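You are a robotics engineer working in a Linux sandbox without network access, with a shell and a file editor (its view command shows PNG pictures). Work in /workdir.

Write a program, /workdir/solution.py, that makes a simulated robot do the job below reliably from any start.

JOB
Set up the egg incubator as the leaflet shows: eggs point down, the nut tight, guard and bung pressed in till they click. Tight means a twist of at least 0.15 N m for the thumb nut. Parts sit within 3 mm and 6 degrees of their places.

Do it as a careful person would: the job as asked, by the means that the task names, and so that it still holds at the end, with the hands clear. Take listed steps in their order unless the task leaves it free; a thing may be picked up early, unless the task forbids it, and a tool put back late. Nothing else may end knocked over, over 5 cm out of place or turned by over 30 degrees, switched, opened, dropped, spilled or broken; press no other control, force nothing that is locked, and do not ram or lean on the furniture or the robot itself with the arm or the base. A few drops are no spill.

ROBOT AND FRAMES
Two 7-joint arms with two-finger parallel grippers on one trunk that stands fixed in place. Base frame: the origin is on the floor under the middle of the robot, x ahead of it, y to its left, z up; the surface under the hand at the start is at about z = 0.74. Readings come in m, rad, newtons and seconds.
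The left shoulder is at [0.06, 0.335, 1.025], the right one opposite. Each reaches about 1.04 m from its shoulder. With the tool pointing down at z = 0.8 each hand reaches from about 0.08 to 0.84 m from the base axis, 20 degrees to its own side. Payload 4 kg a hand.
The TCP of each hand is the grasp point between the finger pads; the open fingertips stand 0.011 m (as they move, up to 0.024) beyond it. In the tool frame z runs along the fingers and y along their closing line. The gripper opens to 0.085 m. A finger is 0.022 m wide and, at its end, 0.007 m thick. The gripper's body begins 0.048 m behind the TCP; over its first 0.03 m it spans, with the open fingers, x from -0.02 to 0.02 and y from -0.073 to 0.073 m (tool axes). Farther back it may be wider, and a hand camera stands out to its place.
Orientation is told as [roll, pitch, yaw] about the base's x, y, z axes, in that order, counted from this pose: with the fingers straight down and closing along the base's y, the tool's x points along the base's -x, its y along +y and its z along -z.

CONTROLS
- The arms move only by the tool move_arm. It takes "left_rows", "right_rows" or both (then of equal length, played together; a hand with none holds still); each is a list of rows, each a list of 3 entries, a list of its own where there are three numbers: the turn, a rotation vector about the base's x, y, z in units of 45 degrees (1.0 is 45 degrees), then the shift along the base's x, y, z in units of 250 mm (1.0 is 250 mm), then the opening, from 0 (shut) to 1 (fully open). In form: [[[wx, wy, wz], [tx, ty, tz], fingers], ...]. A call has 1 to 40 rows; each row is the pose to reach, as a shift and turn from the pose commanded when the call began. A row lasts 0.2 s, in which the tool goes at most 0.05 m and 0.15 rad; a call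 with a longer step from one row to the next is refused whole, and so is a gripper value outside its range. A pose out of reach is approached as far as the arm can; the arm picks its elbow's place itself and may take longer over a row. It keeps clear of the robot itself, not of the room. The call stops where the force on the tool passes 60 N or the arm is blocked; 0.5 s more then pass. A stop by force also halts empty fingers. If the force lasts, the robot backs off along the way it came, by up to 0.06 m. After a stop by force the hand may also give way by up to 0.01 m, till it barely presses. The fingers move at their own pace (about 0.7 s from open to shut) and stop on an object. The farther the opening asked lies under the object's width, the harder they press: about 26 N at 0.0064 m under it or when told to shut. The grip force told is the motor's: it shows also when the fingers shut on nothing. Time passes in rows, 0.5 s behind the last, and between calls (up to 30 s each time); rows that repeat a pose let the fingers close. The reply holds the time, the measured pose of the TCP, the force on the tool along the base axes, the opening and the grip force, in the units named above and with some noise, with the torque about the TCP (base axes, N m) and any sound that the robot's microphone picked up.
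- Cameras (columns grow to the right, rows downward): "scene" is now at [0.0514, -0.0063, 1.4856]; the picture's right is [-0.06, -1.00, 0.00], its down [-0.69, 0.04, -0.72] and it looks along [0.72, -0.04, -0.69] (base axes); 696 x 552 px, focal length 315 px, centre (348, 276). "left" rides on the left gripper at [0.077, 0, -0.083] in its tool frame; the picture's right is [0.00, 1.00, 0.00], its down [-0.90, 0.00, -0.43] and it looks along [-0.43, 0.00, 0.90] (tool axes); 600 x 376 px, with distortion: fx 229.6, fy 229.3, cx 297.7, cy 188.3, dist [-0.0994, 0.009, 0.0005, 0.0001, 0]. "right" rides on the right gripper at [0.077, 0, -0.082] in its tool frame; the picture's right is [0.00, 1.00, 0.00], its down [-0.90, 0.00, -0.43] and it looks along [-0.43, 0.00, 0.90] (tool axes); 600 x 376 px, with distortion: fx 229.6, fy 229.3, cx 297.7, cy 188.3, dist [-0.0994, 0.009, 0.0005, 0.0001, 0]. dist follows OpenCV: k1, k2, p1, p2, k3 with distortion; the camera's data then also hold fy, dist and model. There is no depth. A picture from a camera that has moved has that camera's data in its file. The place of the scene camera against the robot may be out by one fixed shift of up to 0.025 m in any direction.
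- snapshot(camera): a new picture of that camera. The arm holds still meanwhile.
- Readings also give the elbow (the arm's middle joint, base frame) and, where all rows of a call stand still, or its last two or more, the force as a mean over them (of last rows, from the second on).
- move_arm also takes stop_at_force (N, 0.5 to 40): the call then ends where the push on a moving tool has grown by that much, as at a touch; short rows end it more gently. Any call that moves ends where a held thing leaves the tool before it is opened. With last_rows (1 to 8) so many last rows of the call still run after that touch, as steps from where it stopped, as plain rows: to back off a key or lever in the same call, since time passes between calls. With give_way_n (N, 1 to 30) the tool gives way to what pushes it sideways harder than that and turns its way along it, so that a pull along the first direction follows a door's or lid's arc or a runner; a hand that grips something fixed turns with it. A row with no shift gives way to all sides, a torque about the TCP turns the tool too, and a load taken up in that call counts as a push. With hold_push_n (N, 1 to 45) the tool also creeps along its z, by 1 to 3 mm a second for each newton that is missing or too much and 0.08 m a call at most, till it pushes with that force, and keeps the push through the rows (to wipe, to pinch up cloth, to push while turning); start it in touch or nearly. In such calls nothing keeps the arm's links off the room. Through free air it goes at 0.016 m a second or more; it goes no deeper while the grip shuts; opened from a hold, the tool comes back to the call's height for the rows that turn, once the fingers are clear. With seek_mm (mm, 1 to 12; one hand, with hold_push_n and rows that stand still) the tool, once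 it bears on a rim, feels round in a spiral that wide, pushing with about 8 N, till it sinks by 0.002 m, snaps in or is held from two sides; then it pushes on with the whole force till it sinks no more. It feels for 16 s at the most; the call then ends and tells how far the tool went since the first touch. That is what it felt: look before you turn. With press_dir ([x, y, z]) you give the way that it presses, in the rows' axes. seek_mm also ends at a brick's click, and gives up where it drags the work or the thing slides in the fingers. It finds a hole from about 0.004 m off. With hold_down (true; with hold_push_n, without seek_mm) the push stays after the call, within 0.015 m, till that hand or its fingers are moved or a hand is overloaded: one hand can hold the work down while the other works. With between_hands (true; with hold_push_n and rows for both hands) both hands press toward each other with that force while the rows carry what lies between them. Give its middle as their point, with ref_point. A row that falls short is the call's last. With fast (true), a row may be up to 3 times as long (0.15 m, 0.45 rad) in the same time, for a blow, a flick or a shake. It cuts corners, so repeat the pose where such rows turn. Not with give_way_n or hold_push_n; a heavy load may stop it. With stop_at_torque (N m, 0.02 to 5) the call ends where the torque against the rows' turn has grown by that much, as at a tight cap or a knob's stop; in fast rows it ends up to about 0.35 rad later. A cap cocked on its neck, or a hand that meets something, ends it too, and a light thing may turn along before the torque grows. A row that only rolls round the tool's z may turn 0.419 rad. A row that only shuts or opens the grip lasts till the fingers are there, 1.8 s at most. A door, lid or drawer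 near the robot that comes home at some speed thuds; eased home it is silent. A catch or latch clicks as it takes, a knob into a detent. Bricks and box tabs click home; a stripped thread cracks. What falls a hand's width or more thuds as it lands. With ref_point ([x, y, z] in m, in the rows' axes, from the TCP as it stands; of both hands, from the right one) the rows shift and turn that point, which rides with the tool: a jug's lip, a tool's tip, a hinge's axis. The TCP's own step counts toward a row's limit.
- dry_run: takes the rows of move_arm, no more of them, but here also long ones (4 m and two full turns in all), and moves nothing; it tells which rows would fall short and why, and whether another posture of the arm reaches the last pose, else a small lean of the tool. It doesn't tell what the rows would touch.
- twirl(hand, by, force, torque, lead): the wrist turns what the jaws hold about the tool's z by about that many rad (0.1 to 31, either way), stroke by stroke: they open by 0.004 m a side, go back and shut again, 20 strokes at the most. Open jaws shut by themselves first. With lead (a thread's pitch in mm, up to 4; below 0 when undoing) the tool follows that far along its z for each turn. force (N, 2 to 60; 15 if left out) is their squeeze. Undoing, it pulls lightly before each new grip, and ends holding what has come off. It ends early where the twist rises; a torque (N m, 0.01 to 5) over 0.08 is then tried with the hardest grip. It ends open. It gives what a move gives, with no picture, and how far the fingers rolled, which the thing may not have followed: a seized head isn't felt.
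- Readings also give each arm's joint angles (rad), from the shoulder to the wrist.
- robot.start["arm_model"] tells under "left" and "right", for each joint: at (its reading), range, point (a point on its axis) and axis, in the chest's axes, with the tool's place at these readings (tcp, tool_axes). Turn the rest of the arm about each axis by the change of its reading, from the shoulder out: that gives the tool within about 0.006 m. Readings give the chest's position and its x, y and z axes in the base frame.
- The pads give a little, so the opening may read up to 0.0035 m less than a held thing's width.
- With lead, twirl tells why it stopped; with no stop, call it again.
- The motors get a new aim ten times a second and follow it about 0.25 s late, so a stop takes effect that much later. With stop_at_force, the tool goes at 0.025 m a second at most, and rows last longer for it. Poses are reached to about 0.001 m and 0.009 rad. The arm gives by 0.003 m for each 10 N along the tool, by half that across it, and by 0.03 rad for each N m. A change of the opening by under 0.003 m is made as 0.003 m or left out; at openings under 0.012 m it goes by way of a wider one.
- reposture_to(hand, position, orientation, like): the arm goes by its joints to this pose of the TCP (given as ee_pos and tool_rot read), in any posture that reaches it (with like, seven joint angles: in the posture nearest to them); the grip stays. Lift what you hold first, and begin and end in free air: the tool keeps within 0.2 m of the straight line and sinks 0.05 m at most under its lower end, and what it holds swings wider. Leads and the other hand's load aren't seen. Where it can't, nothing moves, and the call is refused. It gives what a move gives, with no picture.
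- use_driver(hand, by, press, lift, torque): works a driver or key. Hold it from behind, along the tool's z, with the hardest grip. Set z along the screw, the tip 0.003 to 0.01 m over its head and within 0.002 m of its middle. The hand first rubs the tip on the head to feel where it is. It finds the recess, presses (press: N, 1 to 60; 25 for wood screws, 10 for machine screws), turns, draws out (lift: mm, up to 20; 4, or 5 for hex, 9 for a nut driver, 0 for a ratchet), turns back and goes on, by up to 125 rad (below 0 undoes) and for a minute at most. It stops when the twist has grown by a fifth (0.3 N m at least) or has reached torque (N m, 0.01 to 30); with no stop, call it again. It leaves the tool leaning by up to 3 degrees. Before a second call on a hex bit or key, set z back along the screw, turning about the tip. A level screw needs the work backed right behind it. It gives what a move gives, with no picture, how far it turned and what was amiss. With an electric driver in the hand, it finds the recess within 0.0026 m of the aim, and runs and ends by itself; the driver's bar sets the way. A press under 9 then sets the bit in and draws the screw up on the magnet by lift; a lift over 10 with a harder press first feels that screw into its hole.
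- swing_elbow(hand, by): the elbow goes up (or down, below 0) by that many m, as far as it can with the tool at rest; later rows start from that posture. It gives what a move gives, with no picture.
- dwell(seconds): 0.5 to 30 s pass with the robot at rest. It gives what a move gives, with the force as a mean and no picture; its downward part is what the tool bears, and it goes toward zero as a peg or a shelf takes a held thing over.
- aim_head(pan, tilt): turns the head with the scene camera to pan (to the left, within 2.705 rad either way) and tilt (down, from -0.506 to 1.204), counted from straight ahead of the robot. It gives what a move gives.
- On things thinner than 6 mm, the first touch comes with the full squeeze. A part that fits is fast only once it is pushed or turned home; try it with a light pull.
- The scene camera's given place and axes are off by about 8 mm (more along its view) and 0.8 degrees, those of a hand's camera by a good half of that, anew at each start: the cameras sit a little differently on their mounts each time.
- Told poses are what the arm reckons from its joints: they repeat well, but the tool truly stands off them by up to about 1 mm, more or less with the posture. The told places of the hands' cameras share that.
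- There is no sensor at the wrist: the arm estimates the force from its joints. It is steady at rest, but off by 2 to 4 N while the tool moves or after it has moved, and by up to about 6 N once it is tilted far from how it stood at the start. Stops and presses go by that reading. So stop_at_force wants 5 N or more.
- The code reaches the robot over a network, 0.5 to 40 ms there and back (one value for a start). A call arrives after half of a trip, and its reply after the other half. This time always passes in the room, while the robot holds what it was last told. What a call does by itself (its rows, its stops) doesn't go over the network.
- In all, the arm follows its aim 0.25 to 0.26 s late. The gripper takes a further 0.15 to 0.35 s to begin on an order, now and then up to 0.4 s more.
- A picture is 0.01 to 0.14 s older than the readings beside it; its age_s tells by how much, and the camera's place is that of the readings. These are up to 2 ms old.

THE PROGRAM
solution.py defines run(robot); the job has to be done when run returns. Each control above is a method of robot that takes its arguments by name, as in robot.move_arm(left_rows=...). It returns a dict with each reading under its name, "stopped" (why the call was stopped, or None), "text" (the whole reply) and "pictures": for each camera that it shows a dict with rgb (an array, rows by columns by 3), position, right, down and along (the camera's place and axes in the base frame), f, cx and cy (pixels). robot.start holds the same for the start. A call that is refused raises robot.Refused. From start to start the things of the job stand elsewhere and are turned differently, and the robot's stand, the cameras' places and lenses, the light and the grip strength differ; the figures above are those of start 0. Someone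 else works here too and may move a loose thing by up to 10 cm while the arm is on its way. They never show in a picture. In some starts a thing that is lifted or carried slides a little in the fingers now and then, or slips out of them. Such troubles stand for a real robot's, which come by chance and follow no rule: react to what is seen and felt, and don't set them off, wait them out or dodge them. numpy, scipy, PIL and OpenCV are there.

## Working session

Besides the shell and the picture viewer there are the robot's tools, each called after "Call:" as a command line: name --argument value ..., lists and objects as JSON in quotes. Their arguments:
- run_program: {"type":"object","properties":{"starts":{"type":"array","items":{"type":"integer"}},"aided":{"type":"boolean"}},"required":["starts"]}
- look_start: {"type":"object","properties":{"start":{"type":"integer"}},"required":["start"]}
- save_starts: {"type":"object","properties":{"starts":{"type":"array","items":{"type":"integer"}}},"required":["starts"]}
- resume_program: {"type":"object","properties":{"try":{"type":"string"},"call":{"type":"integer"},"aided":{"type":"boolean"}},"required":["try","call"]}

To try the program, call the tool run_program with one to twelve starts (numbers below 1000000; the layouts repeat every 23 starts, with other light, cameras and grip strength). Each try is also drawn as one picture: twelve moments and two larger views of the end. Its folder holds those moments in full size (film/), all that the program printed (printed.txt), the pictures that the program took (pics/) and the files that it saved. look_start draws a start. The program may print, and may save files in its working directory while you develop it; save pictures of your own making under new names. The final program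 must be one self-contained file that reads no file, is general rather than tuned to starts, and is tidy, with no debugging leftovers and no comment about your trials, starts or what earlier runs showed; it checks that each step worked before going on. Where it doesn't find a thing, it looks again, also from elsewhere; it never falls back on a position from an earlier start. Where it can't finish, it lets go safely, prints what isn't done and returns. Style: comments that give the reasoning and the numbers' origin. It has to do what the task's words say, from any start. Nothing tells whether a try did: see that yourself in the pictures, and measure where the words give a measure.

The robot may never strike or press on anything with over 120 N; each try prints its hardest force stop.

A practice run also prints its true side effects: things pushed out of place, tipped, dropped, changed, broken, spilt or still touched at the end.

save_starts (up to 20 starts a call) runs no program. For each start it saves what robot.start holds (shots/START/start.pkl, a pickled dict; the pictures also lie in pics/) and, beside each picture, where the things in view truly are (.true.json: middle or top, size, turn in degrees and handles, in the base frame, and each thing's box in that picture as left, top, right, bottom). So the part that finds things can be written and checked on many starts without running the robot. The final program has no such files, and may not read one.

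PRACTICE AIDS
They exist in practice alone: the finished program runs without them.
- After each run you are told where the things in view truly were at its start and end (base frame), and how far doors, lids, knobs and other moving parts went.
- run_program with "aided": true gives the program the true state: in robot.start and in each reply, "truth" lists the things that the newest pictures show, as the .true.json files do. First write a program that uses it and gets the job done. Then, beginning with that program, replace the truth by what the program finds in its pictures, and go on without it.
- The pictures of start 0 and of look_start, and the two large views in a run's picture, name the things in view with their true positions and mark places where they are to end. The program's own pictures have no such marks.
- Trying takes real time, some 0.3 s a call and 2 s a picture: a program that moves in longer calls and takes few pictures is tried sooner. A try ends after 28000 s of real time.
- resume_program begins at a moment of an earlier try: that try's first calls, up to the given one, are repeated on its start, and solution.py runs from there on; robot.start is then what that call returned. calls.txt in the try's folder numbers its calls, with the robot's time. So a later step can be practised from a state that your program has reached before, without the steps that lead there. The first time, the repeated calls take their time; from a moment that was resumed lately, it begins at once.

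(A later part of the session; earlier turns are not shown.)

```bash
cd /workdir && ls && wc -l src/*.py && ls runs | tail -15
```

```text
__pycache__
build.sh
dev
log.txt
pics
runs
shots
solution.py
src
src_013
src_014
src_017
src_019
src_024
src_028
src_033
start0
tab.py
   142 src/dev_hooks.py
   310 src/p1_shapes.py
   536 src/p2_vision.py
   453 src/p3_arm.py
   612 src/p4_job.py
  2053 total
032_start128
032_start129
033_start124
033_start130
033_start131
033_start132
033_start133
033_start134
034_start124
035_start135
035_start136
035_start137
035_start138
035_start139
035_start140
```

View /workdir/pics/m1.png

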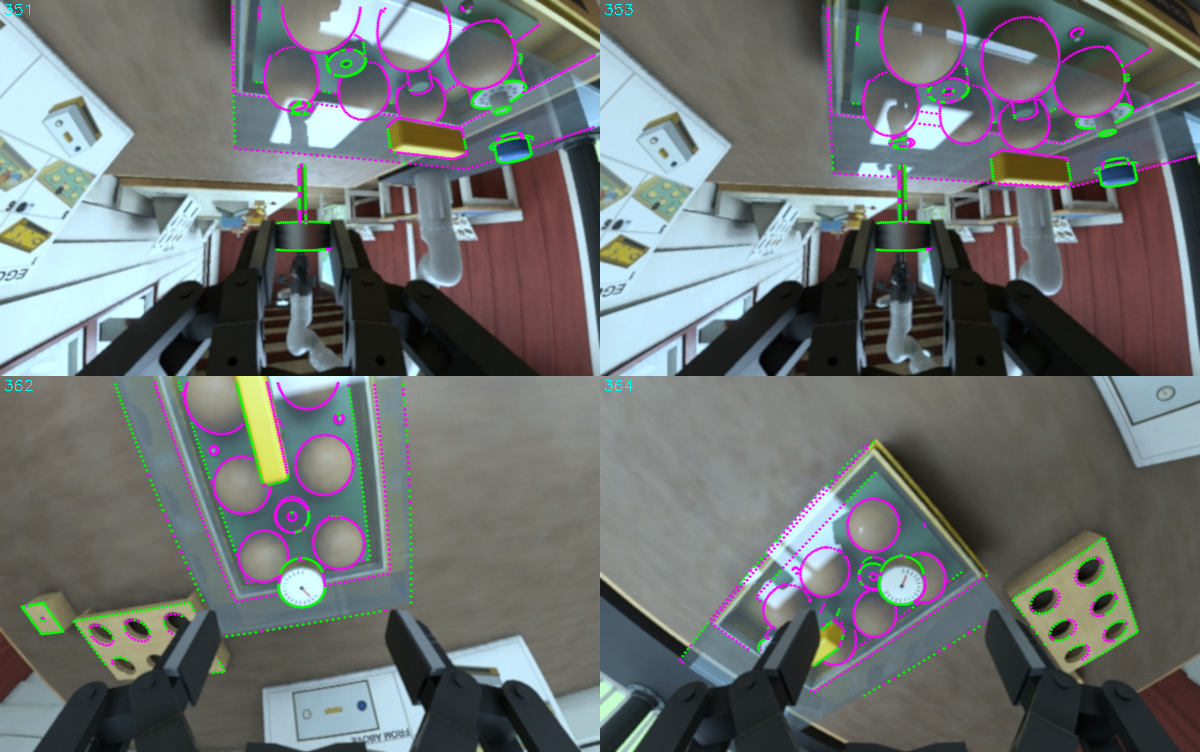

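```bash
cd /workdir && cat src/p4_job.py | sed -n 1,330p
```

```text
# ---------------------------------------------------------------------------------------------------------------
# The job
# ---------------------------------------------------------------------------------------------------------------

PARTS = {'plate': 1, 'cover': 1, 'stand': 1, 'pot': 1, 'guard': 1, 'nut': 1, 'bung': 1, 'egg': 6, 'block': 1,
         'thermometer': 1}

# For each part (mm): what holds it; where on that its foot ends; and three heights above that place: where it
# can first meet its holder, below which it is surely caught, and where it rests till it is pressed or turned home.
SEATS = {'pot': ('base', [(-100, 0, 22)], (8, 5.5, 0)),
         'guard': ('pot', [(0, 0, 30)], (6, 4.2, 2)),
         'plate': ('base', [(30, 0, 42)], (22, 6, 0)),
         'nut': ('base', [(61, 0, 48)], (16, 12, 7)),
         'egg': ('plate', [(x, y, -11.5) for x, y in EGG_HOLES], (10, 3, 0)),
         'cover': ('base', [(0, 0, 42)], (9, 5, 0)),
         'bung': ('cover', [(-100, 0, 62)], (9, 11, 7)),
         'thermometer': ('cover', [(95, 0, 35)], (33, 20, 0))}

# From 0.23 m up a picture spans some 0.5 by 0.3 m, so these spots cover the table within reach twice over.
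SURVEY = {'right': [(0.39, -0.45), (0.62, -0.55), (0.70, -0.33), (0.63, -0.12), (0.39, -0.13)],
          'left': [(0.41, 0.36), (0.68, 0.33), (0.63, 0.10), (0.39, 0.10)]}

TOPS = {'plate': 6, 'base': 22, 'stand': 30, 'block': 30, 'cover': 68}      # mm: faces that a dropped part may stay on

TIGHT = 0.22        # N m: the 0.15 asked for, and half as much again for the error of the wrist's estimate
THREAD_PITCH = 1    # mm, of an M6 stud
PUSH = 30           # N: the most that push fits take


class Seat(Thing):
    """A part's place in the incubator, which goes along with its holder."""

    def __init__(self, kind, holder, place, reluctance=0):
        super().__init__(kind, holder.R, holder.at(*place))
        self.holder, self.place, self.reluctance = holder, place, reluctance
        self.entry, self.caught, self.proud = np.array(SEATS[kind][2]) * MM

    def renewed(self):
        return Seat(self.kind, self.holder, self.place)

    def released(self):
        """Where the fingers let go. Leaning ones would touch the cover before the thermometer's head does,
        so its stem slides the last 8 mm by itself."""
        return Thing(self.kind, self.R, self.p + (8 * MM if self.kind == 'thermometer' else self.proud) * UP)

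    def holds(self, part, proud=0):
        """Whether the part is here, with a margin on the 3 mm and 6 degrees asked for."""
        off = part.middle - self.middle
        off[2] -= np.clip(off[2], 0, proud)
        angle = part.tilt if is_round(part.kind) else np.linalg.norm(rotation_between(self.R, part.R))
        slack = 2 if proud else 1       # a part that has yet to be pressed or turned home may sit askew
        return max(np.hypot(*off[:2]), abs(off[2])) < 2.2 * MM * slack and angle < 4 * DEG * slack


class Job:
    def __init__(self, robot):
        self.arms = [Arm(robot, side) for side in ('right', 'left')]
        self.things = []        # all that is known to be on the table or in the incubator, but not what is held
        self.built = []         # the base and the parts that are in place
        self.area = REACH       # where things are looked for
        self.task, self.busy, self.spot = None, self.arms[0], None      # the kind worked on, by which arm, and where
        self.failed = []        # tool poses with which a part could not be taken or brought in
        self.twists = itertools.cycle((20, 145, -60, 90))       # each new search looks from another side

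    # ---- Finding things

    def go(self, arm, R, p):
        for other in self.arms:
            if other is not arm:
                other.park(self.things)
        arm.check_load()
        arm.travel(R, p, self.things)

    def view_from(self, arm, xy, height, twist):
        """A picture from above xy, or from as near as the arm gets; twist 0 has the camera on the far side."""
        away = np.asarray(xy)[:2] - arm.shoulder[:2]
        R = tool_axes([0, 0, np.arctan2(away[1], away[0]) + np.pi - arm.outward * twist * DEG])
        if not arm.load:
            arm.asked = FULL_OPENING
        points = arm.points()
        for back, up in sorted(itertools.product(np.arange(0, 0.7, 0.01), np.arange(0, 0.13, 0.02)), key=sum):
            distance = max(np.linalg.norm(away) - back, 0.35)
            p = np.r_[arm.shoulder[:2] + distance * unit(away), TABLE + height + up]
            if arm.posture(R, p)[0] < 0.712 and crowding(R[None], p[None], points, self.things) < 0.2:
                break
        self.go(arm, R, p)
        return arm.look()

    def views_of(self, point, height):
        """Two pictures of a point from different sides; of a thing that is hard to see, from new sides each time."""
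        arm, twist = self.nearer_arm(point), next(self.twists)
        return [self.view_from(arm, point, height, side) for side in (twist, twist - 120 * np.sign(twist))]

    def nearer_arm(self, point):
        return min(self.arms, key=lambda arm: np.linalg.norm(point - arm.shoulder) + 0.1 * arm.parked - bool(arm.load))

    def sweep(self, arm, twist):
        return [self.view_from(arm, xy, 0.23, twist) for xy in SURVEY[arm.side]]

    def calibrate(self, arm):
        """Sweeps the table and learns how the camera really sits, from close pictures of the base from three sides."""
        for twist in (145, 90, 30):
            views = self.sweep(arm, twist)
            learn_table_colour(views)
            self.things = self.things or find_leaflet(views)
            for rough in search('base', views, [], self.area)[:1]:
                close = [self.view_from(arm, rough.p, 0.13, side) for side in (140, 50, -40)]
                # A right fit scores about 0.9, and the base turned end for end about 0.5.
                for base in search('base', close, [], self.area)[:1] + [rough]:
                    if fit(base, close + best_views(views, base.middle, 2), reaches=(14, 10, 6, 4, 2.5, 1.5),
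                           calibrate=True) > 0.65:
                        arm.camera.calibrated = True
                        return base, views + close
                    arm.camera.mount = np.zeros(6)
        raise Trouble('the base is nowhere to be seen')

    def missing(self):
        known = [thing.kind for thing in self.things + [arm.load for arm in self.arms if arm.load]]
        return {kind: count - known.count(kind) for kind, count in PARTS.items() if known.count(kind) < count}

    def parts_missing(self):
        return any(kind in SEATS for kind in self.missing())

    def unbuilt(self, kind):
        return [thing for thing in self.things if thing.kind == kind and thing not in self.built]

    def search_missing(self, views, area=True, kinds=PARTS, lift=0):
        """Takes note of what the views show for sure, and looks closer at what they only hint at."""
        hints, area = [], self.area & area
        for kind, count in self.missing().items():
            if kind not in kinds:
                continue
            found = self.search_seats(kind, views) + search(kind, views, self.things, area, count, lift)
            if kind == self.task and not is_round(kind) and not any(t.score > 0.65 for t in found):
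                found = sorted(found + search_leaning(kind, views, self.things, area), key=lambda t: -t.score)
            # How a thing lies, if it doesn't stand upright, shows only from close by.
            self.things += [t for t in found if sure(t, FROM_AFAR * (kind in SEATS)) and t.tilt < 0.5][:count]
            hints += [t for t in found if kind in SEATS and t not in self.things and enough(t, -0.12)]
        for hint in hints:
            if hint.kind in self.missing():
                self.look_closer(hint, views, lift)

    def search_seats(self, kind, views):
        """A part that has been lost from sight may be in its seat after all."""
        parts = [Thing(kind, seat.R, seat.p + seat.proud * UP) for seat in self.free_seats(kind)
                 if kind == self.task and all(part.distance(seat.middle) > 0 for part in self.unbuilt(kind))]
        for part in parts:
            fit_either_end(part, best_views(views, part.middle), self.things, (4, 2.5, 1.5), loose(2, 2, 2))
        return [part for part in parts if enough(part, FROM_NEAR)]

    def look_closer(self, hint, views, lift):
        views = self.views_of(hint.middle, hint.middle[2] - TABLE + 0.1) + best_views(views, hint.middle, 1)
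        area = self.area & around(hint.middle, hint.shape.radius + 0.02)
        found = self.search_seats(hint.kind, views) + search(hint.kind, views, self.things, area, 1, lift)
        # A thing that has fallen may lean on another. So free a pose also fits by chance, and has to do better.
        leaning = [fit_leaning(thing, views, self.things) for thing in found[:1] + [hint]]
        best = max(found[:1] + leaning, key=lambda thing: thing.score - 0.11 * (thing in leaning))
        if sure(best, FROM_NEAR + 0.11 * (best in leaning)):
            self.things.append(best)

    def survey(self):
        views = []
        for arm in self.arms:
            base, seen = self.calibrate(arm)
            views += seen
        self.built, self.things, self.area = [base], [base] + find_leaflet(views), REACH & find_table(views)
        self.search_missing(views)
        self.search_table(views)

    def search_table(self, views):
        twist = next(self.twists)
        for arm in sorted(self.arms, key=lambda arm: arm.parked):
            if self.parts_missing():
                views = views + self.sweep(arm, twist)
                self.search_missing(views)

    def search_tops(self, point, views):
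        """If the part in work isn't on the table, it may have fallen onto something near the point.

        The highest faces come first, since they hide the others; and the views at hand before new ones.
        """
        lifts = {thing: thing.p[2] + TOPS[thing.kind] * MM - TABLE for thing in self.things
                 if thing.kind in TOPS and thing.distance(np.r_[point[:2], thing.middle[2]]) < 0.1}
        for anew, thing in itertools.product((False, True), sorted(lifts, key=lifts.get, reverse=True)):
            if self.task in self.missing() and is_round(self.task):
                seen = self.views_of(thing.middle, lifts[thing] + 0.14) if anew else views
                self.search_missing(seen, around(thing.middle, thing.shape.radius), [self.task], lifts[thing])

    def refitted(self, thing, views, freedom=None):
        """The thing as these views show it, or None if it isn't within a few millimetres of where it was."""
        others, poses = [t for t in self.things if t is not thing], [thing.copy() for _ in range(3)]
        rate(poses[0], views, others)
        if poses[0].seen < 0.1:
            return poses[0]        # nothing speaks against it
        # A wide search finds it farther off, a narrow one isn't led astray by other edges.
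        fit(poses[1], views, others, (6, 4, 2.5, 1.5), freedom)
        fit(poses[2], views, others, (2.5, 1.5, 1.5), freedom)
        best = max(poses[1:], key=lambda pose: pose.evidence)
        return best if enough(best) and np.linalg.norm(best.middle - thing.middle) < 6 * MM else None

    def still_there(self, thing, views, freedom=None):
        """Tells whether the views show the thing where it was, and if so takes its exact place from them."""
        pose = self.refitted(thing, views, freedom)
        if pose:
            thing.R, thing.p, thing.score = pose.R, pose.p, pose.score
        return pose is not None

    def look_around(self, point):
        """After a surprise: checks what lies round a point, forgets what has gone, and looks for what is missing."""
        arm, views = self.nearer_arm(point), []
        for twist in (110, 0, -110):
            views.append(self.view_from(arm, point, 0.2, twist))
            if len(views) < 2:
                continue
            if not is_round(self.task):     # a fallen plate or cover hides things that haven't moved
                self.search_missing(views, around(point, 0.33), [self.task])
            for thing in [t for t in self.things if t.shape.outlines and t not in self.built]:
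                rate(thing, views, self.things)
                if thing.seen > 0.25 and np.linalg.norm(thing.middle - point) < 0.25 \
                        and not self.still_there(thing, best_views(views, thing.middle)):
                    self.things.remove(thing)
            self.follow_incubator(views)
            self.search_missing(views, around(point, 0.33))
            if not self.parts_missing():
                return
        self.search_tops(point, views)
        self.search_table(views)

    def follow_incubator(self, views):
        """If the incubator has been moved, all that is built into it has gone along."""
        outer = next((part for part in self.built if part.kind == 'cover'), self.built[0])
        if self.still_there(outer, views):
            return
        local = {part: part.seen_from(outer.R, outer.p) for part in self.built}
        for found in search(outer.kind, views, [], around(outer.p, 0.13), lift=outer.p[2] - TABLE):
            # What tells its ends apart may be hidden by now, but it has been slid, not turned end for end.
            found.shift(np.zeros(3), UP * np.pi * (abs(wrap(found.yaw - outer.yaw)) > np.pi / 2))
            moved = {part: local[part].moved(found.R, found.p) for part in self.built}
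            fit(found, views, [moved[part] for part in self.built if part is not outer], (6, 4, 2.5, 1.5))
            if enough(found, FROM_AFAR):
                for part in self.built:
                    part.R, part.p = found.R @ local[part].R, found.p + found.R @ local[part].p
                return

    # ---- Taking, carrying and setting down

    def take(self, plan):
        arm, part = plan.arm, plan.thing
        arm.asked = plan.width + plan.room
        R, p = plan.tool()
        self.failed.append((R, p))      # till it has worked
        self.go(arm, R, p + HOVER * UP)
        views = [arm.look()]
        if not self.still_there(part, views):
            self.things.remove(part)
            raise Moved(f'the {part.kind} is not where it was')
        R, p = plan.tool()
        arm.descend(R, p, [0.8 * HOVER, 0.65 * HOVER])
        if not arm.move(R, p, 5 * MM, stop_at_force=10):
            raise Trouble(f'the fingers met something on their way to the {part.kind}')
        # The second picture shows the part still between the fingers, and with the first it gives its height too.
        views.append(arm.look())
        if not self.refitted(part, views[1:], on_table(part) + loose(0, 1.5, 2)):
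            self.things.remove(part)
            raise Moved(f'the {part.kind} is not between the fingers')
        self.still_there(part, views, on_table(part) + loose(0, 1, 0))
        arm.width, arm.grasp, arm.origin, arm.dropped = plan.width, plan.centre, part, False
        limit = np.array([[1 * MM], [1.2 * DEG]])       # more comes from a shadow on the table, and won't last
        arm.illusion = np.clip(self.apparent_slip(arm, part, views[1]), -limit, limit)
        R, p = plan.tool()
        if np.linalg.norm(p - arm.p) > 1.2 * MM:
            arm.move(R, p)
        # Asking 3.5 mm less than an egg's width is the lightest grip there is; 6.5 mm less gives the full force.
        arm.set_opening(plan.width - (3.5 if part.kind == 'egg' else 6.5) * MM)
        arm.load = part.seen_from(arm.R, arm.p)
        arm.load.p[1] -= (arm.load.p + arm.load.R @ arm.grasp)[1]       # the fingers have centred it
        self.things.remove(part)
        if arm.lost_load() or arm.opening > plan.width + 3.5 * MM:
            raise Trouble(f'the fingers did not close on the {part.kind}')
        self.failed.pop()
        arm.rise()

    def apparent_slip(self, arm, thing, view):
        """The shift and turn (tool axes) by which a thing between the fingers fits one picture best."""
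        # Its weight draws it down between the pads and swings it about them. An egg can also roll sideways,
        # and the plate can roll on its post.
        across, down = arm.R[:, 1], unit(np.cross(arm.R[:, 1], np.cross(arm.R[:, 1], UP)))
        shifts = np.c_[down * 4 * MM, np.cross(across, down) * 0.5 * MM, across * 0.2 * MM]
        turns = np.c_[np.cross(across, down) * (1.5 if thing.kind == 'egg' else 0.3), across * 1.5,
                      thing.R[:, 2] * (2.3 if thing.kind == 'plate' else 0.3)] * DEG
        lever = thing.middle - (thing.p + thing.R @ arm.grasp)
        freedom = np.block([[shifts, np.cross(turns.T, lever).T], [np.zeros((3, 3)), turns]])
        others, held, poses = [t for t in self.things if t is not thing], view.held, []
        view.held = None
        for slid in (0, 5 * MM, 10 * MM):
            poses.append(thing.copy())
            poses[-1].shift(slid * down)
            if fit(poses[-1], [view], others, (6, 4, 2.5, 1.5), freedom) > 0.75:
                break
        view.held = held
        best = max(poses, key=lambda t: t.score - 0.05 * poses.index(t))
        return np.array([best.middle - thing.middle, rotation_between(thing.R, best.R)]) @ arm.R

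    def look_at_load(self, arm):
        """Takes a picture, and measures in it whether the load has slid or turned between the fingers.

        One picture tells depth and tilt badly, but it errs alike each time: its error at the grasp is taken off.
        """
        arm.check_load()
        view = arm.look()
        slipped = arm.load.copy()
        slipped.shift(*self.apparent_slip(arm, view.held, view) - arm.illusion)
        # Light and background alone move an edge by up to half a pixel.
        if outline_shift(view, view.held, slipped.moved(arm.R, arm.p)) > 0.8:
            arm.load = slipped
            view.held = arm.held
        return view

    def spun_for(self, arm, goal):
        """The turn about its own axis with which the load goes most easily into the goal's pose, and that cost."""
        spins = turn(np.outer(SPINS if is_round(goal.kind) else [0], UP))
        R = goal.R @ spins @ arm.load.R.T
        cost = arm.effort(R, goal.p - R @ arm.load.p, open_hand(arm.width, ROOM[1]), self.things)
        return spins[np.argmin(cost)], cost.min()

    def tool_for(self, arm, goal, spin, above=0):
        R = goal.R @ spin @ arm.load.R.T
        return R, goal.p + above * UP - R @ arm.load.p
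```

```bash
cd /workdir && cat src/p4_job.py | sed -n 330,612p
```

```text
        return R, goal.p + above * UP - R @ arm.load.p

    def let_go(self, arm):
        """Opens the fingers just enough to free the load, and returns it as a thing on the table."""
        part, arm.load = arm.held, None
        arm.set_opening(arm.width + ROOM[1])
        self.things.append(part)
        return part

    def rest(self, arm, place):
        """Puts the load down on the table, for a fresh grip."""
        spin, _ = self.spun_for(arm, place)
        self.go(arm, *self.tool_for(arm, place, spin, HOVER))
        self.look_at_load(arm)
        if not arm.move(*self.tool_for(arm, place, spin, 6 * MM), 4 * MM, stop_at_force=7) \
                and arm.held.p[2] > place.p[2] + 10 * MM:
            raise Trouble(f'something is in the way of putting the {place.kind} down')
        arm.move(*self.tool_for(arm, place, spin, -1 * MM), 1 * MM, stop_at_force=5)
        part = self.let_go(arm)
        part.R, part.p = place.R, place.p
        arm.rise()

    def set_aside(self, arm):
        """Puts the load down wherever it can rest."""
        places = resting_places(arm.held, self.things, arm.p)
        if all(thing.distance(np.r_[arm.origin.middle[:2], TABLE]) > 20 * MM for thing in self.things):
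            places.append(arm.origin)
        self.rest(arm, min(places, key=lambda place: self.spun_for(arm, place)[1] - 5 * (place is arm.origin)))

    def measure_holder(self, seat, views):
        """Each posture of the arm has its own error of about 1 mm, so the holder is measured from this one."""
        holder = seat.holder
        if not self.still_there(holder, views, loose(0.7, 0.3, 0, 0 if is_round(holder.kind) else 0.25)):
            raise Moved(f'the {holder.kind} is not where it was')
        return seat.renewed()

    def insert(self, arm, seat):
        """Lowers the load into its seat, lets go, and measures how it sits."""
        spin, cost = self.spun_for(arm, seat.released())
        if not np.isfinite(cost):
            raise Trouble(f'the {seat.kind} cannot be brought in with this grip')
        self.spot = seat.middle
        self.go(arm, *self.tool_for(arm, seat, spin, HOVER))
        views = [self.look_at_load(arm)]
        seat = self.measure_holder(seat, views)
        # If the part lands on a rim, it is lifted and tried a little aside, in widening rings; nothing is dragged.
        stride = (2.2 if seat.kind == 'thermometer' else 0.9) * MM
        asides = np.vstack([np.zeros((2, 3)), circle(0, 0, 0, stride, 6), circle(0, 0, 0, 2 * stride, 10)])
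        for k, aside in enumerate(asides):
            if not arm.move(*self.tool_for(arm, seat, spin, seat.entry + 14 * MM), 5 * MM, stop_at_force=12) and k == 0:
                raise Trouble(f'something is in the way of the {seat.kind}')
            if k < 2:
                view = self.look_at_load(arm)
                if seat.kind != 'cover':        # whose own edges now lie too close to the base's
                    views.append(view)
                    seat = self.measure_holder(seat, views)
            R, p = self.tool_for(arm, seat, spin)
            arm.descend(R, p + aside, seat.entry + np.array([10, 6.5, 3]) * MM)
            if self.lower(arm, R, p + aside, seat):
                break
        else:
            raise Trouble(f'the {seat.kind} does not go in')
        part = self.let_go(arm)
        part.R, part.p = seat.R, seat.p + seat.proud * UP
        if seat.kind == 'thermometer':      # for which the tool may lean too far to see the cover well
            arm.rise()
            return self.inspect(part, seat, self.views_of(seat.middle, 0.17))
        views = [arm.look()]
        arm.rise()
        self.inspect(part, seat, views + [arm.look()])

    def lower(self, arm, R, p, seat):
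        """Goes down till the load is in or bears on something; tells whether it is in."""
        arm.check_load()
        # A stop takes 0.25 s and the arm's stiffness is 3.3 N/mm at most, so rows of 1 and 2 mm add 4 and 8 N to it.
        gentle = seat.kind in ('egg', 'thermometer')
        end = p + seat.released().p - seat.p - (1 if gentle else 3) * MM * UP
        arm.move(R, end, (1 if gentle else 2) * MM, stop_at_force=5 if gentle else 7)
        return arm.p[2] - p[2] < seat.caught

    def inspect(self, part, seat, views):
        """Measures a part that has been set in; the holder is measured in the same pictures, so errors cancel."""
        if part.kind not in ('guard', 'cover'):     # which hide their holders
            self.measure_holder(seat, views)
        spin = 0 if is_round(part.kind) else 2
        fit_either_end(part, views, self.things, (6, 4, 2.5, 1.5), loose(3, 2, 5 if part.kind == 'egg' else 1, spin))
        if part.kind == 'egg' and (part.tilt > 2.5 * DEG or part.score < 0.75):
            # From one side only, a tilt toward the camera is underrated.
            views = views + self.views_of(seat.middle, 0.16)
            self.measure_holder(seat, views)
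            fit_either_end(part, views, self.things, (8, 6, 4, 2.5, 1.5), loose(3, 2, 12))
        if not enough(part):
            self.things.remove(part)
            raise Trouble(f'the {part.kind} is not to be seen in its place')

    def free_seats(self, kind):
        holder, places, _ = SEATS.get(kind, (None, [], None))
        # The middle holes of the plate come first, while there is room for the fingers beside them.
        seats = [Seat(kind, thing, place, 3 * (place[0] != 0 and kind == 'egg'))
                 for thing in self.built if thing.kind == holder for place in places]
        return [seat for seat in seats if not any(t.kind == kind and t.distance(seat.middle) < 0 for t in self.built)]

    def seated(self, kind):
        """A part of this kind that has been set in well but isn't counted as built yet, with its seat."""
        return next(((part, seat) for part in self.unbuilt(kind) for seat in self.free_seats(kind)
                     if seat.holds(part, seat.proud)), None)

    def bring(self, kind):
        """Makes one move toward a seat."""
        seats = self.free_seats(kind)
        for arm in self.arms:
            if arm.load:
                return self.insert(arm, min(seats, key=lambda seat: self.spun_for(arm, seat.released())[1]))
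        if not self.unbuilt(kind):
            self.spot = self.built[0].middle
            raise Trouble(f'the {kind} was not found')
        # A part that sits badly in a seat is put right before another is brought.
        inside = [part for part in self.unbuilt(kind) if any(part.distance(seat.middle) < 0 for seat in seats)]
        parts = inside or self.unbuilt(kind)
        plan = plan_move(self.arms, parts, seats, self.things, self.failed)
        if not plan:
            self.spot = parts[0].middle
            if inside or not is_round(kind):
                raise Trouble(f'neither hand can take the {kind} where it is')
            return self.draw_out(parts[0])
        self.busy, self.spot = plan.arm, plan.thing.middle
        self.take(plan)
        if not isinstance(plan.goal, Seat):
            self.rest(plan.arm, plan.goal)
        elif inside and kind in ('guard', 'bung'):
            # A push fit may have cocked. Pictures tell that badly, but the table sets it level again.
            self.set_aside(plan.arm)
        else:
            self.insert(plan.arm, plan.goal)

    def install(self, kind, fasten=None):
        """Works on one part of this kind till it is seen in its seat and, if it has to be fastened, is fast."""
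        self.task, trouble = kind, None
        for arm in self.arms:
            arm.clicked = False
        for _ in range(12):
            try:
                if trouble:
                    self.recover(trouble)
                    trouble = None
                if not self.seated(kind):
                    self.bring(kind)
                part, seat = self.seated(kind) or (None, None)
                if part and (not fasten or fasten(part, seat)):
                    part.R = seat.R if is_round(kind) else turn(UP * part.yaw)
                    return self.built.append(part)
            except Trouble as new:
                print(f'Setback: {new}.')
                trouble = new
        raise trouble or Trouble(f'the {kind} is not right')

    def recover(self, trouble):
        """Frees the hand, and takes stock of what lies round the place where things went wrong."""
        arm = self.busy
        if arm.load:
            self.spot = arm.held.middle
            if arm.lost_load() or arm.opening > arm.width + 3.5 * MM:
                arm.load = None
                arm.set_opening(max(arm.opening, arm.width) + ROOM[1])
        arm.rise(np.clip(TABLE + 0.16 - arm.p[2], 0, HOVER))
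        # If only its seat has moved the load is kept, unless it is the cover, which spoils the view.
        if arm.load and (arm.load.kind == 'cover' or not isinstance(trouble, Moved)):
            self.set_aside(arm)
            if not isinstance(trouble, Moved):      # the same grip would end the same way
                self.failed.append((arm.R, arm.p - HOVER * UP))
        if self.spot is not None:
            self.look_around(self.spot)

    # ---- Pressing and turning

    def stand_over(self, part, point, opening, pitches):
        """The best arm and tool pose that has the middle of the fingertips at a point of the part."""
        R = tool_axes([[0, pitch * DEG, spin] for pitch in pitches for spin in SPINS])
        # Leaning fingers touch with the lower edge of their 22 mm wide ends.
        p = point - R[..., 2] * finger_reach(opening) + R[..., 0] * 11 * MM * np.sign(R[:, 2:, 0].round(2))
        others = [thing for thing in self.things if thing is not part]
        cost = np.array([arm.effort(R, p, hand_points(opening), others) + 0.3 * arm.parked
                         + 10 * (1 + R[:, 2, 2]) for arm in self.arms])
        k, best = np.unravel_index(np.argmin(cost), cost.shape)
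        if not np.isfinite(cost[k, best]):
            raise Trouble(f'neither hand reaches the {part.kind}')
        return self.arms[k], R[best], p[best] - part.p

    def come_over(self, part, point, opening, pitches=(0, 8, -8, 16, -16, 24, -24)):
        """Brings a hand to hover over a point of a part; returns it with the pose to go down to."""
        arm, R, offset = self.stand_over(part, point, opening, pitches)
        self.busy, self.spot = arm, part.middle
        arm.asked = opening + ROOM[0]
        self.go(arm, R, part.p + offset + HOVER * UP)
        if not self.still_there(part, [arm.look()], loose(3, 0, 0)):
            raise Moved(f'the {part.kind} is not where it was')
        return arm, R, part.p + offset

    def draw_out(self, part):
        """Where no finger fits beside a part, the fingertips bear lightly on its top and draw it into the open."""
        points, ways = part.points, circle(0, 0, 0, 1, 24)
        ahead = points + ways[:, None, None] * np.array([5, 15, 30])[:, None, None] * MM
        room = np.min([thing.gap(ahead).min(2) for thing in self.things if thing is not part], 0).sum(1)
        way = ways[np.argmax(room + 8 * MM * ways @ unit(np.array([0.5, 0, TABLE]) - part.p))]
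        top = points[points[:, 2] > points[:, 2].max() - 0.5 * MM].mean(0)
        arm, R, p = self.come_over(part, top, 0)
        arm.set_opening(0)
        arm.descend(R, p, [10 * MM, 4 * MM])
        arm.move(R, p - 6 * MM * UP, 1 * MM, stop_at_force=5)
        # A part that rolls goes half as far as the fingers, and so stays under their 22 mm wide ends.
        arm.move(R, arm.p + 30 * MM * way, 2 * MM, hold_push_n=6)
        arm.rise()
        self.things.remove(part)
        self.look_around(part.middle)

    def press_home(self, part, seat):
        """Presses on a push fit with shut fingers; tells whether it has clicked. If not, it is taken out again."""
        part.p[2] = seat.p[2] + seat.proud
        arm, R, p = self.come_over(part, part.at(0, 0, part.shape.high[2] / MM), 0)
        arm.set_opening(0)
        arm.descend(R, p, [10 * MM, 4 * MM])
        arm.press(R, p, seat.proud, PUSH)
        arm.rise()
        if any(arm.clicked for arm in self.arms):
            part.p = seat.p
            return True
        self.bring(part.kind)
        return False

    def tighten(self, nut, seat):
        """Runs the nut down its stud; tells whether it took the torque and is seen to be down on the plate."""
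        (_, _, height), width, depth = GRIPS['nut'][0]
        arm, R, p = self.come_over(nut, nut.at(0, 0, height - depth), width * MM, [0])
        arm.descend(R, p, [30 * MM, 20 * MM])
        if not arm.move(R, p, 4 * MM, stop_at_force=10):
            raise Trouble('the fingers met something on their way to the nut')
        # The nut has some 7 turns to go; a call of 12 rad takes five strokes.
        for _ in range(6):
            arm.call('twirl', hand=arm.side, by=12, lead=THREAD_PITCH, torque=TIGHT)
            if arm.stopped:
                break
        tight = 'torque asked for' in (arm.stopped or '')
        nut.p = seat.p + (not tight) * seat.proud / 2 * UP
        arm.asked = arm.opening
        arm.rise()
        self.inspect(nut, seat, [arm.look()])
        return tight and seat.renewed().holds(nut)

    def finish(self):
        """Leaves the hands empty and clear of the work."""
        for arm in self.arms:
            try:
                if arm.load and not arm.lost_load():
                    self.set_aside(arm)
                arm.load = None
                arm.park(self.things)
            except Trouble as trouble:
                print(f'Could not tidy up: {trouble}.')

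    def steps(self):
        return [('finding the parts', self.survey),
                ('the pot', lambda: self.install('pot')),
                ('the guard', lambda: self.install('guard', self.press_home)),
                ('the egg plate', lambda: self.install('plate')),
                ('the thumb nut', lambda: self.install('nut', self.tighten)),
                *[(f'egg {n}', lambda: self.install('egg')) for n in range(1, 7)],
                ('the cover', lambda: self.install('cover')),
                ('the bung', lambda: self.install('bung', self.press_home)),
                ('the thermometer', lambda: self.install('thermometer'))]


def run(robot):
    job = Job(robot)
    steps = job.steps()
    for k, (_, step) in enumerate(steps):
        try:
            step()
        except Trouble as trouble:
            print(f'Stopped: {trouble}. Not done: {", ".join(name for name, _ in steps[k:])}.')
            break
    else:
        print('The incubator is set up.')
    job.finish()
```

```bash
cd /workdir && cat src/p2_vision.py | sed -n 1,300p
```

```text
# ---------------------------------------------------------------------------------------------------------------
# Seeing
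# ---------------------------------------------------------------------------------------------------------------

class Camera:
    """What is learnt about a hand camera during the run."""

    def __init__(self):
        self.told = None             # its axes and place in the tool's frame, as its first picture tells them
        self.mount = np.zeros(6)     # true place less told place: shift and rotation in the camera's axes
        self.table_colour = None     # all colours are judged against the table's, which cancels the light's cast
        self.calibrated = False


def lookup(image, uv):
    """The image's values at points uv (..., 2), interpolated."""
    flat = uv.reshape(-1, 2).astype(np.float32)
    padded = np.vstack([flat, np.zeros((512 - len(flat) % 512, 2), np.float32)]).reshape(-1, 512, 2)
    values = cv2.remap(image, padded, None, cv2.INTER_LINEAR, borderMode=cv2.BORDER_REPLICATE)
    return values.reshape((-1,) + image.shape[2:])[:len(flat)].reshape(uv.shape[:-1] + image.shape[2:])


class View:
    """A picture of a hand camera, with the camera's place and the hand that hides part of it."""

    def __init__(self, picture, camera, tool_R, tool_p, opening, held=None):
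        self.rgb, self.camera, self.held = picture['rgb'], camera, held
        if camera.told is None:
            u, _, vt = np.linalg.svd(np.array([picture['right'], picture['down'], picture['along']]).T)
            camera.told = tool_R.T @ u @ vt, tool_R.T @ (picture['position'] - tool_p)
        # The told places of camera and tool differ by up to 1 mm. Only the tool's is used, so that both agree.
        self.told_R, self.told_p = tool_R @ camera.told[0], tool_p + tool_R @ camera.told[1]
        self.focal = np.array([picture['f'], picture.get('fy', picture['f'])])
        self.centre = np.array([picture['cx'], picture['cy']])
        self.dist = np.array(picture.get('dist', np.zeros(5)), float)
        self.hand = Thing('hand', tool_R, tool_p, Shape(hand_solids(opening)[:11]))

    @property
    def R(self):
        return self.told_R @ turn(self.camera.mount[3:])

    @property
    def p(self):
        return self.told_p + self.told_R @ self.camera.mount[:3]

    def pixels(self, local):
        depth = np.maximum(local[..., 2], 5 * MM)
        x, y = local[..., 0] / depth, local[..., 1] / depth
        k1, k2, p1, p2, k3 = self.dist
        r2 = x * x + y * y
        bend = 1 + r2 * (k1 + r2 * (k2 + r2 * k3))
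        return np.stack([x * bend + 2 * p1 * x * y + p2 * (r2 + 2 * x * x),
                         y * bend + p1 * (r2 + 2 * y * y) + 2 * p2 * x * y], -1) * self.focal + self.centre

    def project(self, points):
        return self.pixels((points - self.p) @ self.R)

    def shows(self, points, border=6):
        local = (points - self.p) @ self.R
        uv = self.pixels(local)
        ahead = np.hypot(local[..., 0], local[..., 1]) < 1.9 * local[..., 2]
        return ahead & np.all((uv > border) & (uv < np.array(self.rgb.shape[1::-1]) - border), -1)

    def free_of_hand(self):
        """1 where the picture isn't hidden by the fingers or by what they hold."""
        return self.mask_for(tuple(self.camera.mount))

    # The maps below take 1 to 5 MB each, so only the latest are kept.
    @functools.lru_cache(32)
    def mask_for(self, mount):
        mask = np.ones(self.rgb.shape[:2], np.float32)
        for thing in filter(None, (self.hand, self.held)):
            for centre, half in zip(thing.shape.centres[thing.shape.opaque], thing.shape.halves[thing.shape.opaque]):
                points = skin(centre, half + 3 * MM, 20 * MM) @ thing.R.T + thing.p
                uv = self.project(points[self.shows(points, -200)])
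                if len(uv):
                    cv2.fillConvexPoly(mask, cv2.convexHull(uv.astype(np.int32)), 0)
        return mask

    def log_colour(self):
        smooth = cv2.GaussianBlur(self.rgb.astype(np.float32), (0, 0), 1.0) + 4
        red, green, blue = np.log(smooth).transpose(2, 0, 1)
        return np.dstack([red - green, blue - green, green])

    @functools.lru_cache(32)
    def colour(self, name):
        """How well each pixel has this colour, 0 to 1. The limits lie midway between the parts' colours."""
        a, b, light = (self.log_colour() - self.camera.table_colour).astype(np.float32).transpose(2, 0, 1)
        grey = ramp(b - a, 0.13, 0.24) * ramp(b - a, 0.75, 0.55)
        tan = ramp(b, -0.04, -0.11) * ramp(b, -0.75, -0.55) * ramp(a, 0.5, 0.35)
        return {
            'yellow': lambda: ramp(b, -0.45, -0.7) * ramp(np.abs(a), 0.35, 0.2),
            'blue': lambda: ramp(b - a, 0.6, 0.9) * ramp(b, 0.2, 0.35),
            'green': lambda: ramp(a, -0.3, -0.5) * ramp(b, 0.2, 0.05),
            'white': lambda: grey * ramp(light, 0.1, 0.4),
            # The nut is glossy: its top looks anything from black to as light as the white guard.
            'grey': lambda: np.maximum(grey, ramp(light, -0.9, -1.3) * ramp(b - a, 0, 0.1) * ramp(b - a, 0.75, 0.55)),
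            'shell': lambda: tan * ramp(a, 0.02, 0.065),
            'wood': lambda: tan * ramp(a, 0.09, 0.05) * ramp(a, -0.2, -0.1) * ramp(light, -0.2, 0.1),
            'table': lambda: ramp(np.hypot(a, b - 0.02), 0.15, 0.1) * ramp(np.abs(light), 0.6, 0.45),
            'metal': lambda: metal_map(a, b, light),
        }[name]().astype(np.float32)

    @functools.lru_cache(16)
    def channel(self, name):
        """A mix of red, green and blue in which a part stands out. 'any' keeps brightness and both hues;
        'hue' plays brightness down, since the shading of an egg is steeper than its edge in the shadow."""
        r, g, b = (self.rgb * np.float32(100 / np.exp(self.camera.table_colour[2]))).transpose(2, 0, 1)
        return np.ascontiguousarray({
            'yellow': lambda: g - b, 'green': lambda: g - r, 'blue': lambda: b - r,
            'white': lambda: np.minimum(np.minimum(r, g), b), 'light': lambda: (r + g + b) / 3,
            'dark': lambda: -(r + g + b) / 3, 'any': lambda: np.dstack([(r + g + b) / 3, r - g, g - b]),
            'hue': lambda: np.dstack([0.15 * (r + g + b), r - g, g - b]),
        }[name](), np.float32)

    @functools.lru_cache(14)
    def slopes(self, name, blur):
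        smooth = np.atleast_3d(cv2.GaussianBlur(self.channel(name), (0, 0), blur))
        return [np.ascontiguousarray(g).squeeze() for g in np.gradient(smooth, axis=(1, 0))]


def metal_map(a, b, light):
    """Polished steel mirrors the room: it is greyer than the table just around it, and lighter or darker."""
    def local(x):
        return x - cv2.resize(cv2.medianBlur(cv2.resize(x, None, fx=1 / 12, fy=1 / 12), 5), x.shape[::-1])

    greyer, lighter = local(b - a), local(light)
    dull = ramp(b - a, 0.7, 0.5) * ramp(b - a, -0.05, 0.03) * ramp(a, -0.5, -0.4)       # not blue, yellow or green
    return ramp(greyer + 0.15 * np.abs(lighter), 0.04, 0.16) * dull


def learn_table_colour(views):
    """The table fills most of the area before the robot, so its colour is the median there."""
    grid = np.mgrid[0.3:0.8:0.01, -0.5:0.45:0.01, TABLE:TABLE + 0.5].reshape(3, -1).T
    found = []
    for view in views:
        uv = view.project(grid[view.shows(grid)])
        found.append(lookup(view.log_colour(), uv)[lookup(view.free_of_hand(), uv) > 0.5])
    found = np.vstack(found)
    near = np.linalg.norm((found - np.median(found, 0))[:, :2], axis=1) < 0.1
    views[0].camera.table_colour = np.median(found[near], 0)


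RAY_STEPS = np.cumsum(np.r_[2, np.linspace(1.5, 5, 44)]) * MM


def hidden(view, points, thing, others):
    """Which points of a thing lie behind something.

    Each line of sight is followed from the point for 150 mm, and from the camera as far as hand and load reach.
    """
    rays = unit(view.p - points)
    steps = points[:, None] + rays[:, None] * RAY_STEPS[:, None]
    blocked = np.zeros(len(points), bool)
    for other in [thing] + [o for o in others if o is not thing]:
        to_other = other.middle - points
        along = np.clip(np.sum(to_other * rays, 1), 0, RAY_STEPS[-1])
        near = ~blocked & (np.linalg.norm(to_other - along[:, None] * rays, axis=1) < other.shape.radius + 2 * MM)
        if near.any():
            # A line of sight grazes the thing's own surface, and begins on whatever the thing touches.
            margin = -0.7 * MM if other is thing else np.minimum(0.15 * RAY_STEPS - 1.5 * MM, 1.2 * MM)
            # What lies under the cover shows through one pane; through two, little is left.
            under = np.all(np.abs((thing.middle - other.p) @ other.R)[:2] < other.shape.high[:2])
            blocked[near] = np.any(other.distance(steps[near], under) < margin, 1)
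    margin = 1.5 * MM if view.camera.calibrated else 6 * MM
    for other, reach in ((view.hand, 0.146), (view.held, 0.26)):
        if other and other is not thing:
            out = np.arange(0.05, reach, 3 * MM)
            before = out < np.linalg.norm(points - view.p, axis=1)[:, None] - 2 * MM
            blocked |= np.any((other.distance(view.p - rays[:, None] * out[:, None], True) < margin) & before, 1)
    return blocked


class Edges:
    """Points on the outlines of a thing as a view should show them, with the outward normals in the picture."""

    def __init__(self, view, thing, others):
        R, p = view.R, view.p
        points, ahead, index = [np.zeros((0, 3))], [np.zeros((0, 3))], [np.zeros(0, int)]
        for k, outline in enumerate(thing.shape.outlines):
            world = outline.points @ thing.R.T + thing.p
            local = (world - p) @ R
            if local[:, 2].min() < 10 * MM:
                continue
            flat = local[:, :2] / local[:, 2:] * view.focal
            i = cv2.convexHull(flat.astype(np.float32), returnPoints=False)[:, 0]
            j = np.roll(i, -1)
            lengths = np.linalg.norm(flat[j] - flat[i], axis=1)
            ends = np.r_[0, np.cumsum(lengths)]
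            along = np.arange(outline.gap / 2, ends[-1], max(outline.gap, ends[-1] / 400))
            e = np.searchsorted(ends, along) - 1
            i, j, t = i[e], j[e], (along - ends[e]) / lengths[e]
            t = t * local[i, 2] / (t * local[i, 2] + (1 - t) * local[j, 2])
            keep = outline.points[i, 2] * (1 - t) + outline.points[j, 2] * t > outline.above
            points.append((world[i] + (world[j] - world[i]) * t[:, None])[keep])
            ahead.append(unit(world[j] - world[i])[keep])
            index.append(np.full(keep.sum(), k))
        points, ahead, index = np.vstack(points), np.vstack(ahead), np.concatenate(index)
        self.total = max(len(points), 1)
        keep = view.shows(points)
        if keep.any():
            keep[keep] = ~hidden(view, points[keep], thing, others)
        self.view, self.points, self.index = view, points[keep], index[keep]
        self.uv = view.project(self.points)
        tangent = unit(view.project(self.points + 0.1 * MM * ahead[keep]) - self.uv)
        self.normals = np.c_[tangent[:, 1], -tangent[:, 0]]
        self.groups = [(thing.shape.outlines[k], self.index == k) for k in np.unique(self.index)]
        # Through the cover edges stay sharp, but colours fade.
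        self.coloured = view.held is None or view.held.kind != 'cover'
        # Pixels per metre by which each point moves in the picture as it moves along the base's axes.
        self.motion = np.stack([view.project(self.points + 0.1 * MM * axis) - self.uv for axis in np.eye(3)], -1) / (
            0.1 * MM)

    def measure(self, reach):
        """Finds the real edge along each normal: its offset (px) and a weight that is 0 where there is none."""
        offsets, weights = np.zeros(len(self.uv)), np.zeros(len(self.uv))
        s = np.arange(-reach - 1.5, reach + 1.6, 0.25)
        for outline, chosen in self.groups:
            uv, n = self.uv[chosen], self.normals[chosen]
            line = uv[:, None] + n[:, None] * s[:, None]
            image = self.view.channel(outline.channel)
            profile = sum(lookup(image, line + k * n[:, None, ::-1] * [-1, 1]) for k in (-1, 0, 1)) / 3
            slope = 4 * gaussian_filter1d(profile, 2.5, axis=1, order=1, mode='nearest')
            slope = np.linalg.norm(slope, axis=2) if image.ndim == 3 else -outline.sign * slope
            merit = np.tanh(slope / 25) * np.exp(-0.5 * (s / reach) ** 2)
            if outline.colour and self.coloured:
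                merit = merit * (0.15 + lookup(self.view.colour(outline.colour), line - 2 * outline.sign * n[:, None]))
            peak = (slope[:, 1:-1] >= slope[:, :-2]) & (slope[:, 1:-1] > slope[:, 2:])
            k, row = np.argmax(merit[:, 1:-1] * peak, 1) + 1, np.arange(len(uv))
            before, top, after = slope[row, k - 1], slope[row, k], slope[row, k + 1]
            offsets[chosen] = s[k] + 0.25 * np.clip((after - before) / np.maximum(
                2 * (2 * top - before - after), 1e-6), -1, 1)
            # The grain of the pictures alone gives slopes of 1 to 2 grey levels a pixel.
            weights[chosen] = ramp(top, 2, 6) * peak[row, k - 1]
        return offsets, weights

    def colour_match(self):
        match = np.ones(len(self.uv))
        for outline, chosen in self.groups:
            if outline.colour and self.coloured:
                beside = self.uv[chosen] - 2.5 * outline.sign * self.normals[chosen]
                match[chosen] = ramp(lookup(self.view.colour(outline.colour), beside), -0.1, 0.5)
        return match


def loose(shift, rise, tilt, spin=0):
    """The ways in which a fit is free, as columns of shift and turn, one sigma (mm and degrees) each."""
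    return np.diag([shift * MM, shift * MM, rise * MM, tilt * DEG, tilt * DEG, spin * DEG])


def on_table(thing):
    """The freedom of a thing on a level surface."""
    turns = thing.kind in ('base', 'plate', 'cover', 'stand', 'block') or 0.5 < thing.tilt < np.pi - 0.5
    return loose(10, 0, 0, 10 * turns)


def fit(thing, views, others=(), reaches=(4, 2.5, 1.5), freedom=None, calibrate=False):
    """Moves the thing (and, to calibrate, the camera on its mount) until its outlines lie on the pictures' edges.

    Sets and returns thing.score, the share of the outline in sight that an edge of the right colour confirms.
    """
    if not views:
        return rate(thing, views)
    freedom = on_table(thing) if freedom is None else freedom
    mount_sigma = np.r_[[6 * MM] * 3, [0.6 * DEG] * 3] * calibrate
    camera = views[0].camera
    gone = np.r_[np.zeros(6), camera.mount / np.maximum(mount_sigma, 1e-9) * calibrate]
    for reach in reaches:
        rows, offsets, weights = [], [], []
        for view in views:
            edges = Edges(view, thing, others)
            push = np.einsum('ni,nij->nj', edges.normals, edges.motion)
            own = np.c_[push, np.cross(edges.points - thing.middle, push)] @ freedom
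            mount = -np.c_[push @ view.R, np.cross(edges.points - view.p, push) @ view.R] * mount_sigma
            offset, weight = edges.measure(reach)
            rows.append(np.c_[own, mount]), offsets.append(offset), weights.append(weight)
        rows, offsets, weights = np.vstack(rows), np.concatenate(offsets), np.concatenate(weights)
        step = np.zeros(12)
        for scale in np.linspace(reach, 0.25 * reach, 6):
            # Neighbouring points err alike, so each counts as if it were good to a whole pixel only.
            w = weights / (1 + ((offsets - rows @ step) / scale) ** 2)
            step = np.linalg.solve(rows.T @ (rows * w[:, None]) + np.eye(12), rows.T @ (w * offsets) - gone)
        gone += step
        move = freedom @ step[:6]
        thing.shift(move[:3], move[3:])
        camera.mount = camera.mount + mount_sigma * step[6:]
    return rate(thing, views, others)


def fit_either_end(thing, views, others, reaches, freedom):
    """As fit, but an egg is also tried end for end. From above both ends look much alike, so that has to fit
    clearly better."""
    fit(thing, views, others, reaches, freedom)
    if thing.kind == 'egg':
        flipped = Thing('egg', thing.R @ turn([np.pi, 0, 0]), thing.at(0, 0, 2 * EGG_WAIST))
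        if fit(flipped, views, [t for t in others if t is not thing], reaches, freedom) > thing.score + 0.12:
            vars(thing).update(vars(flipped))
```

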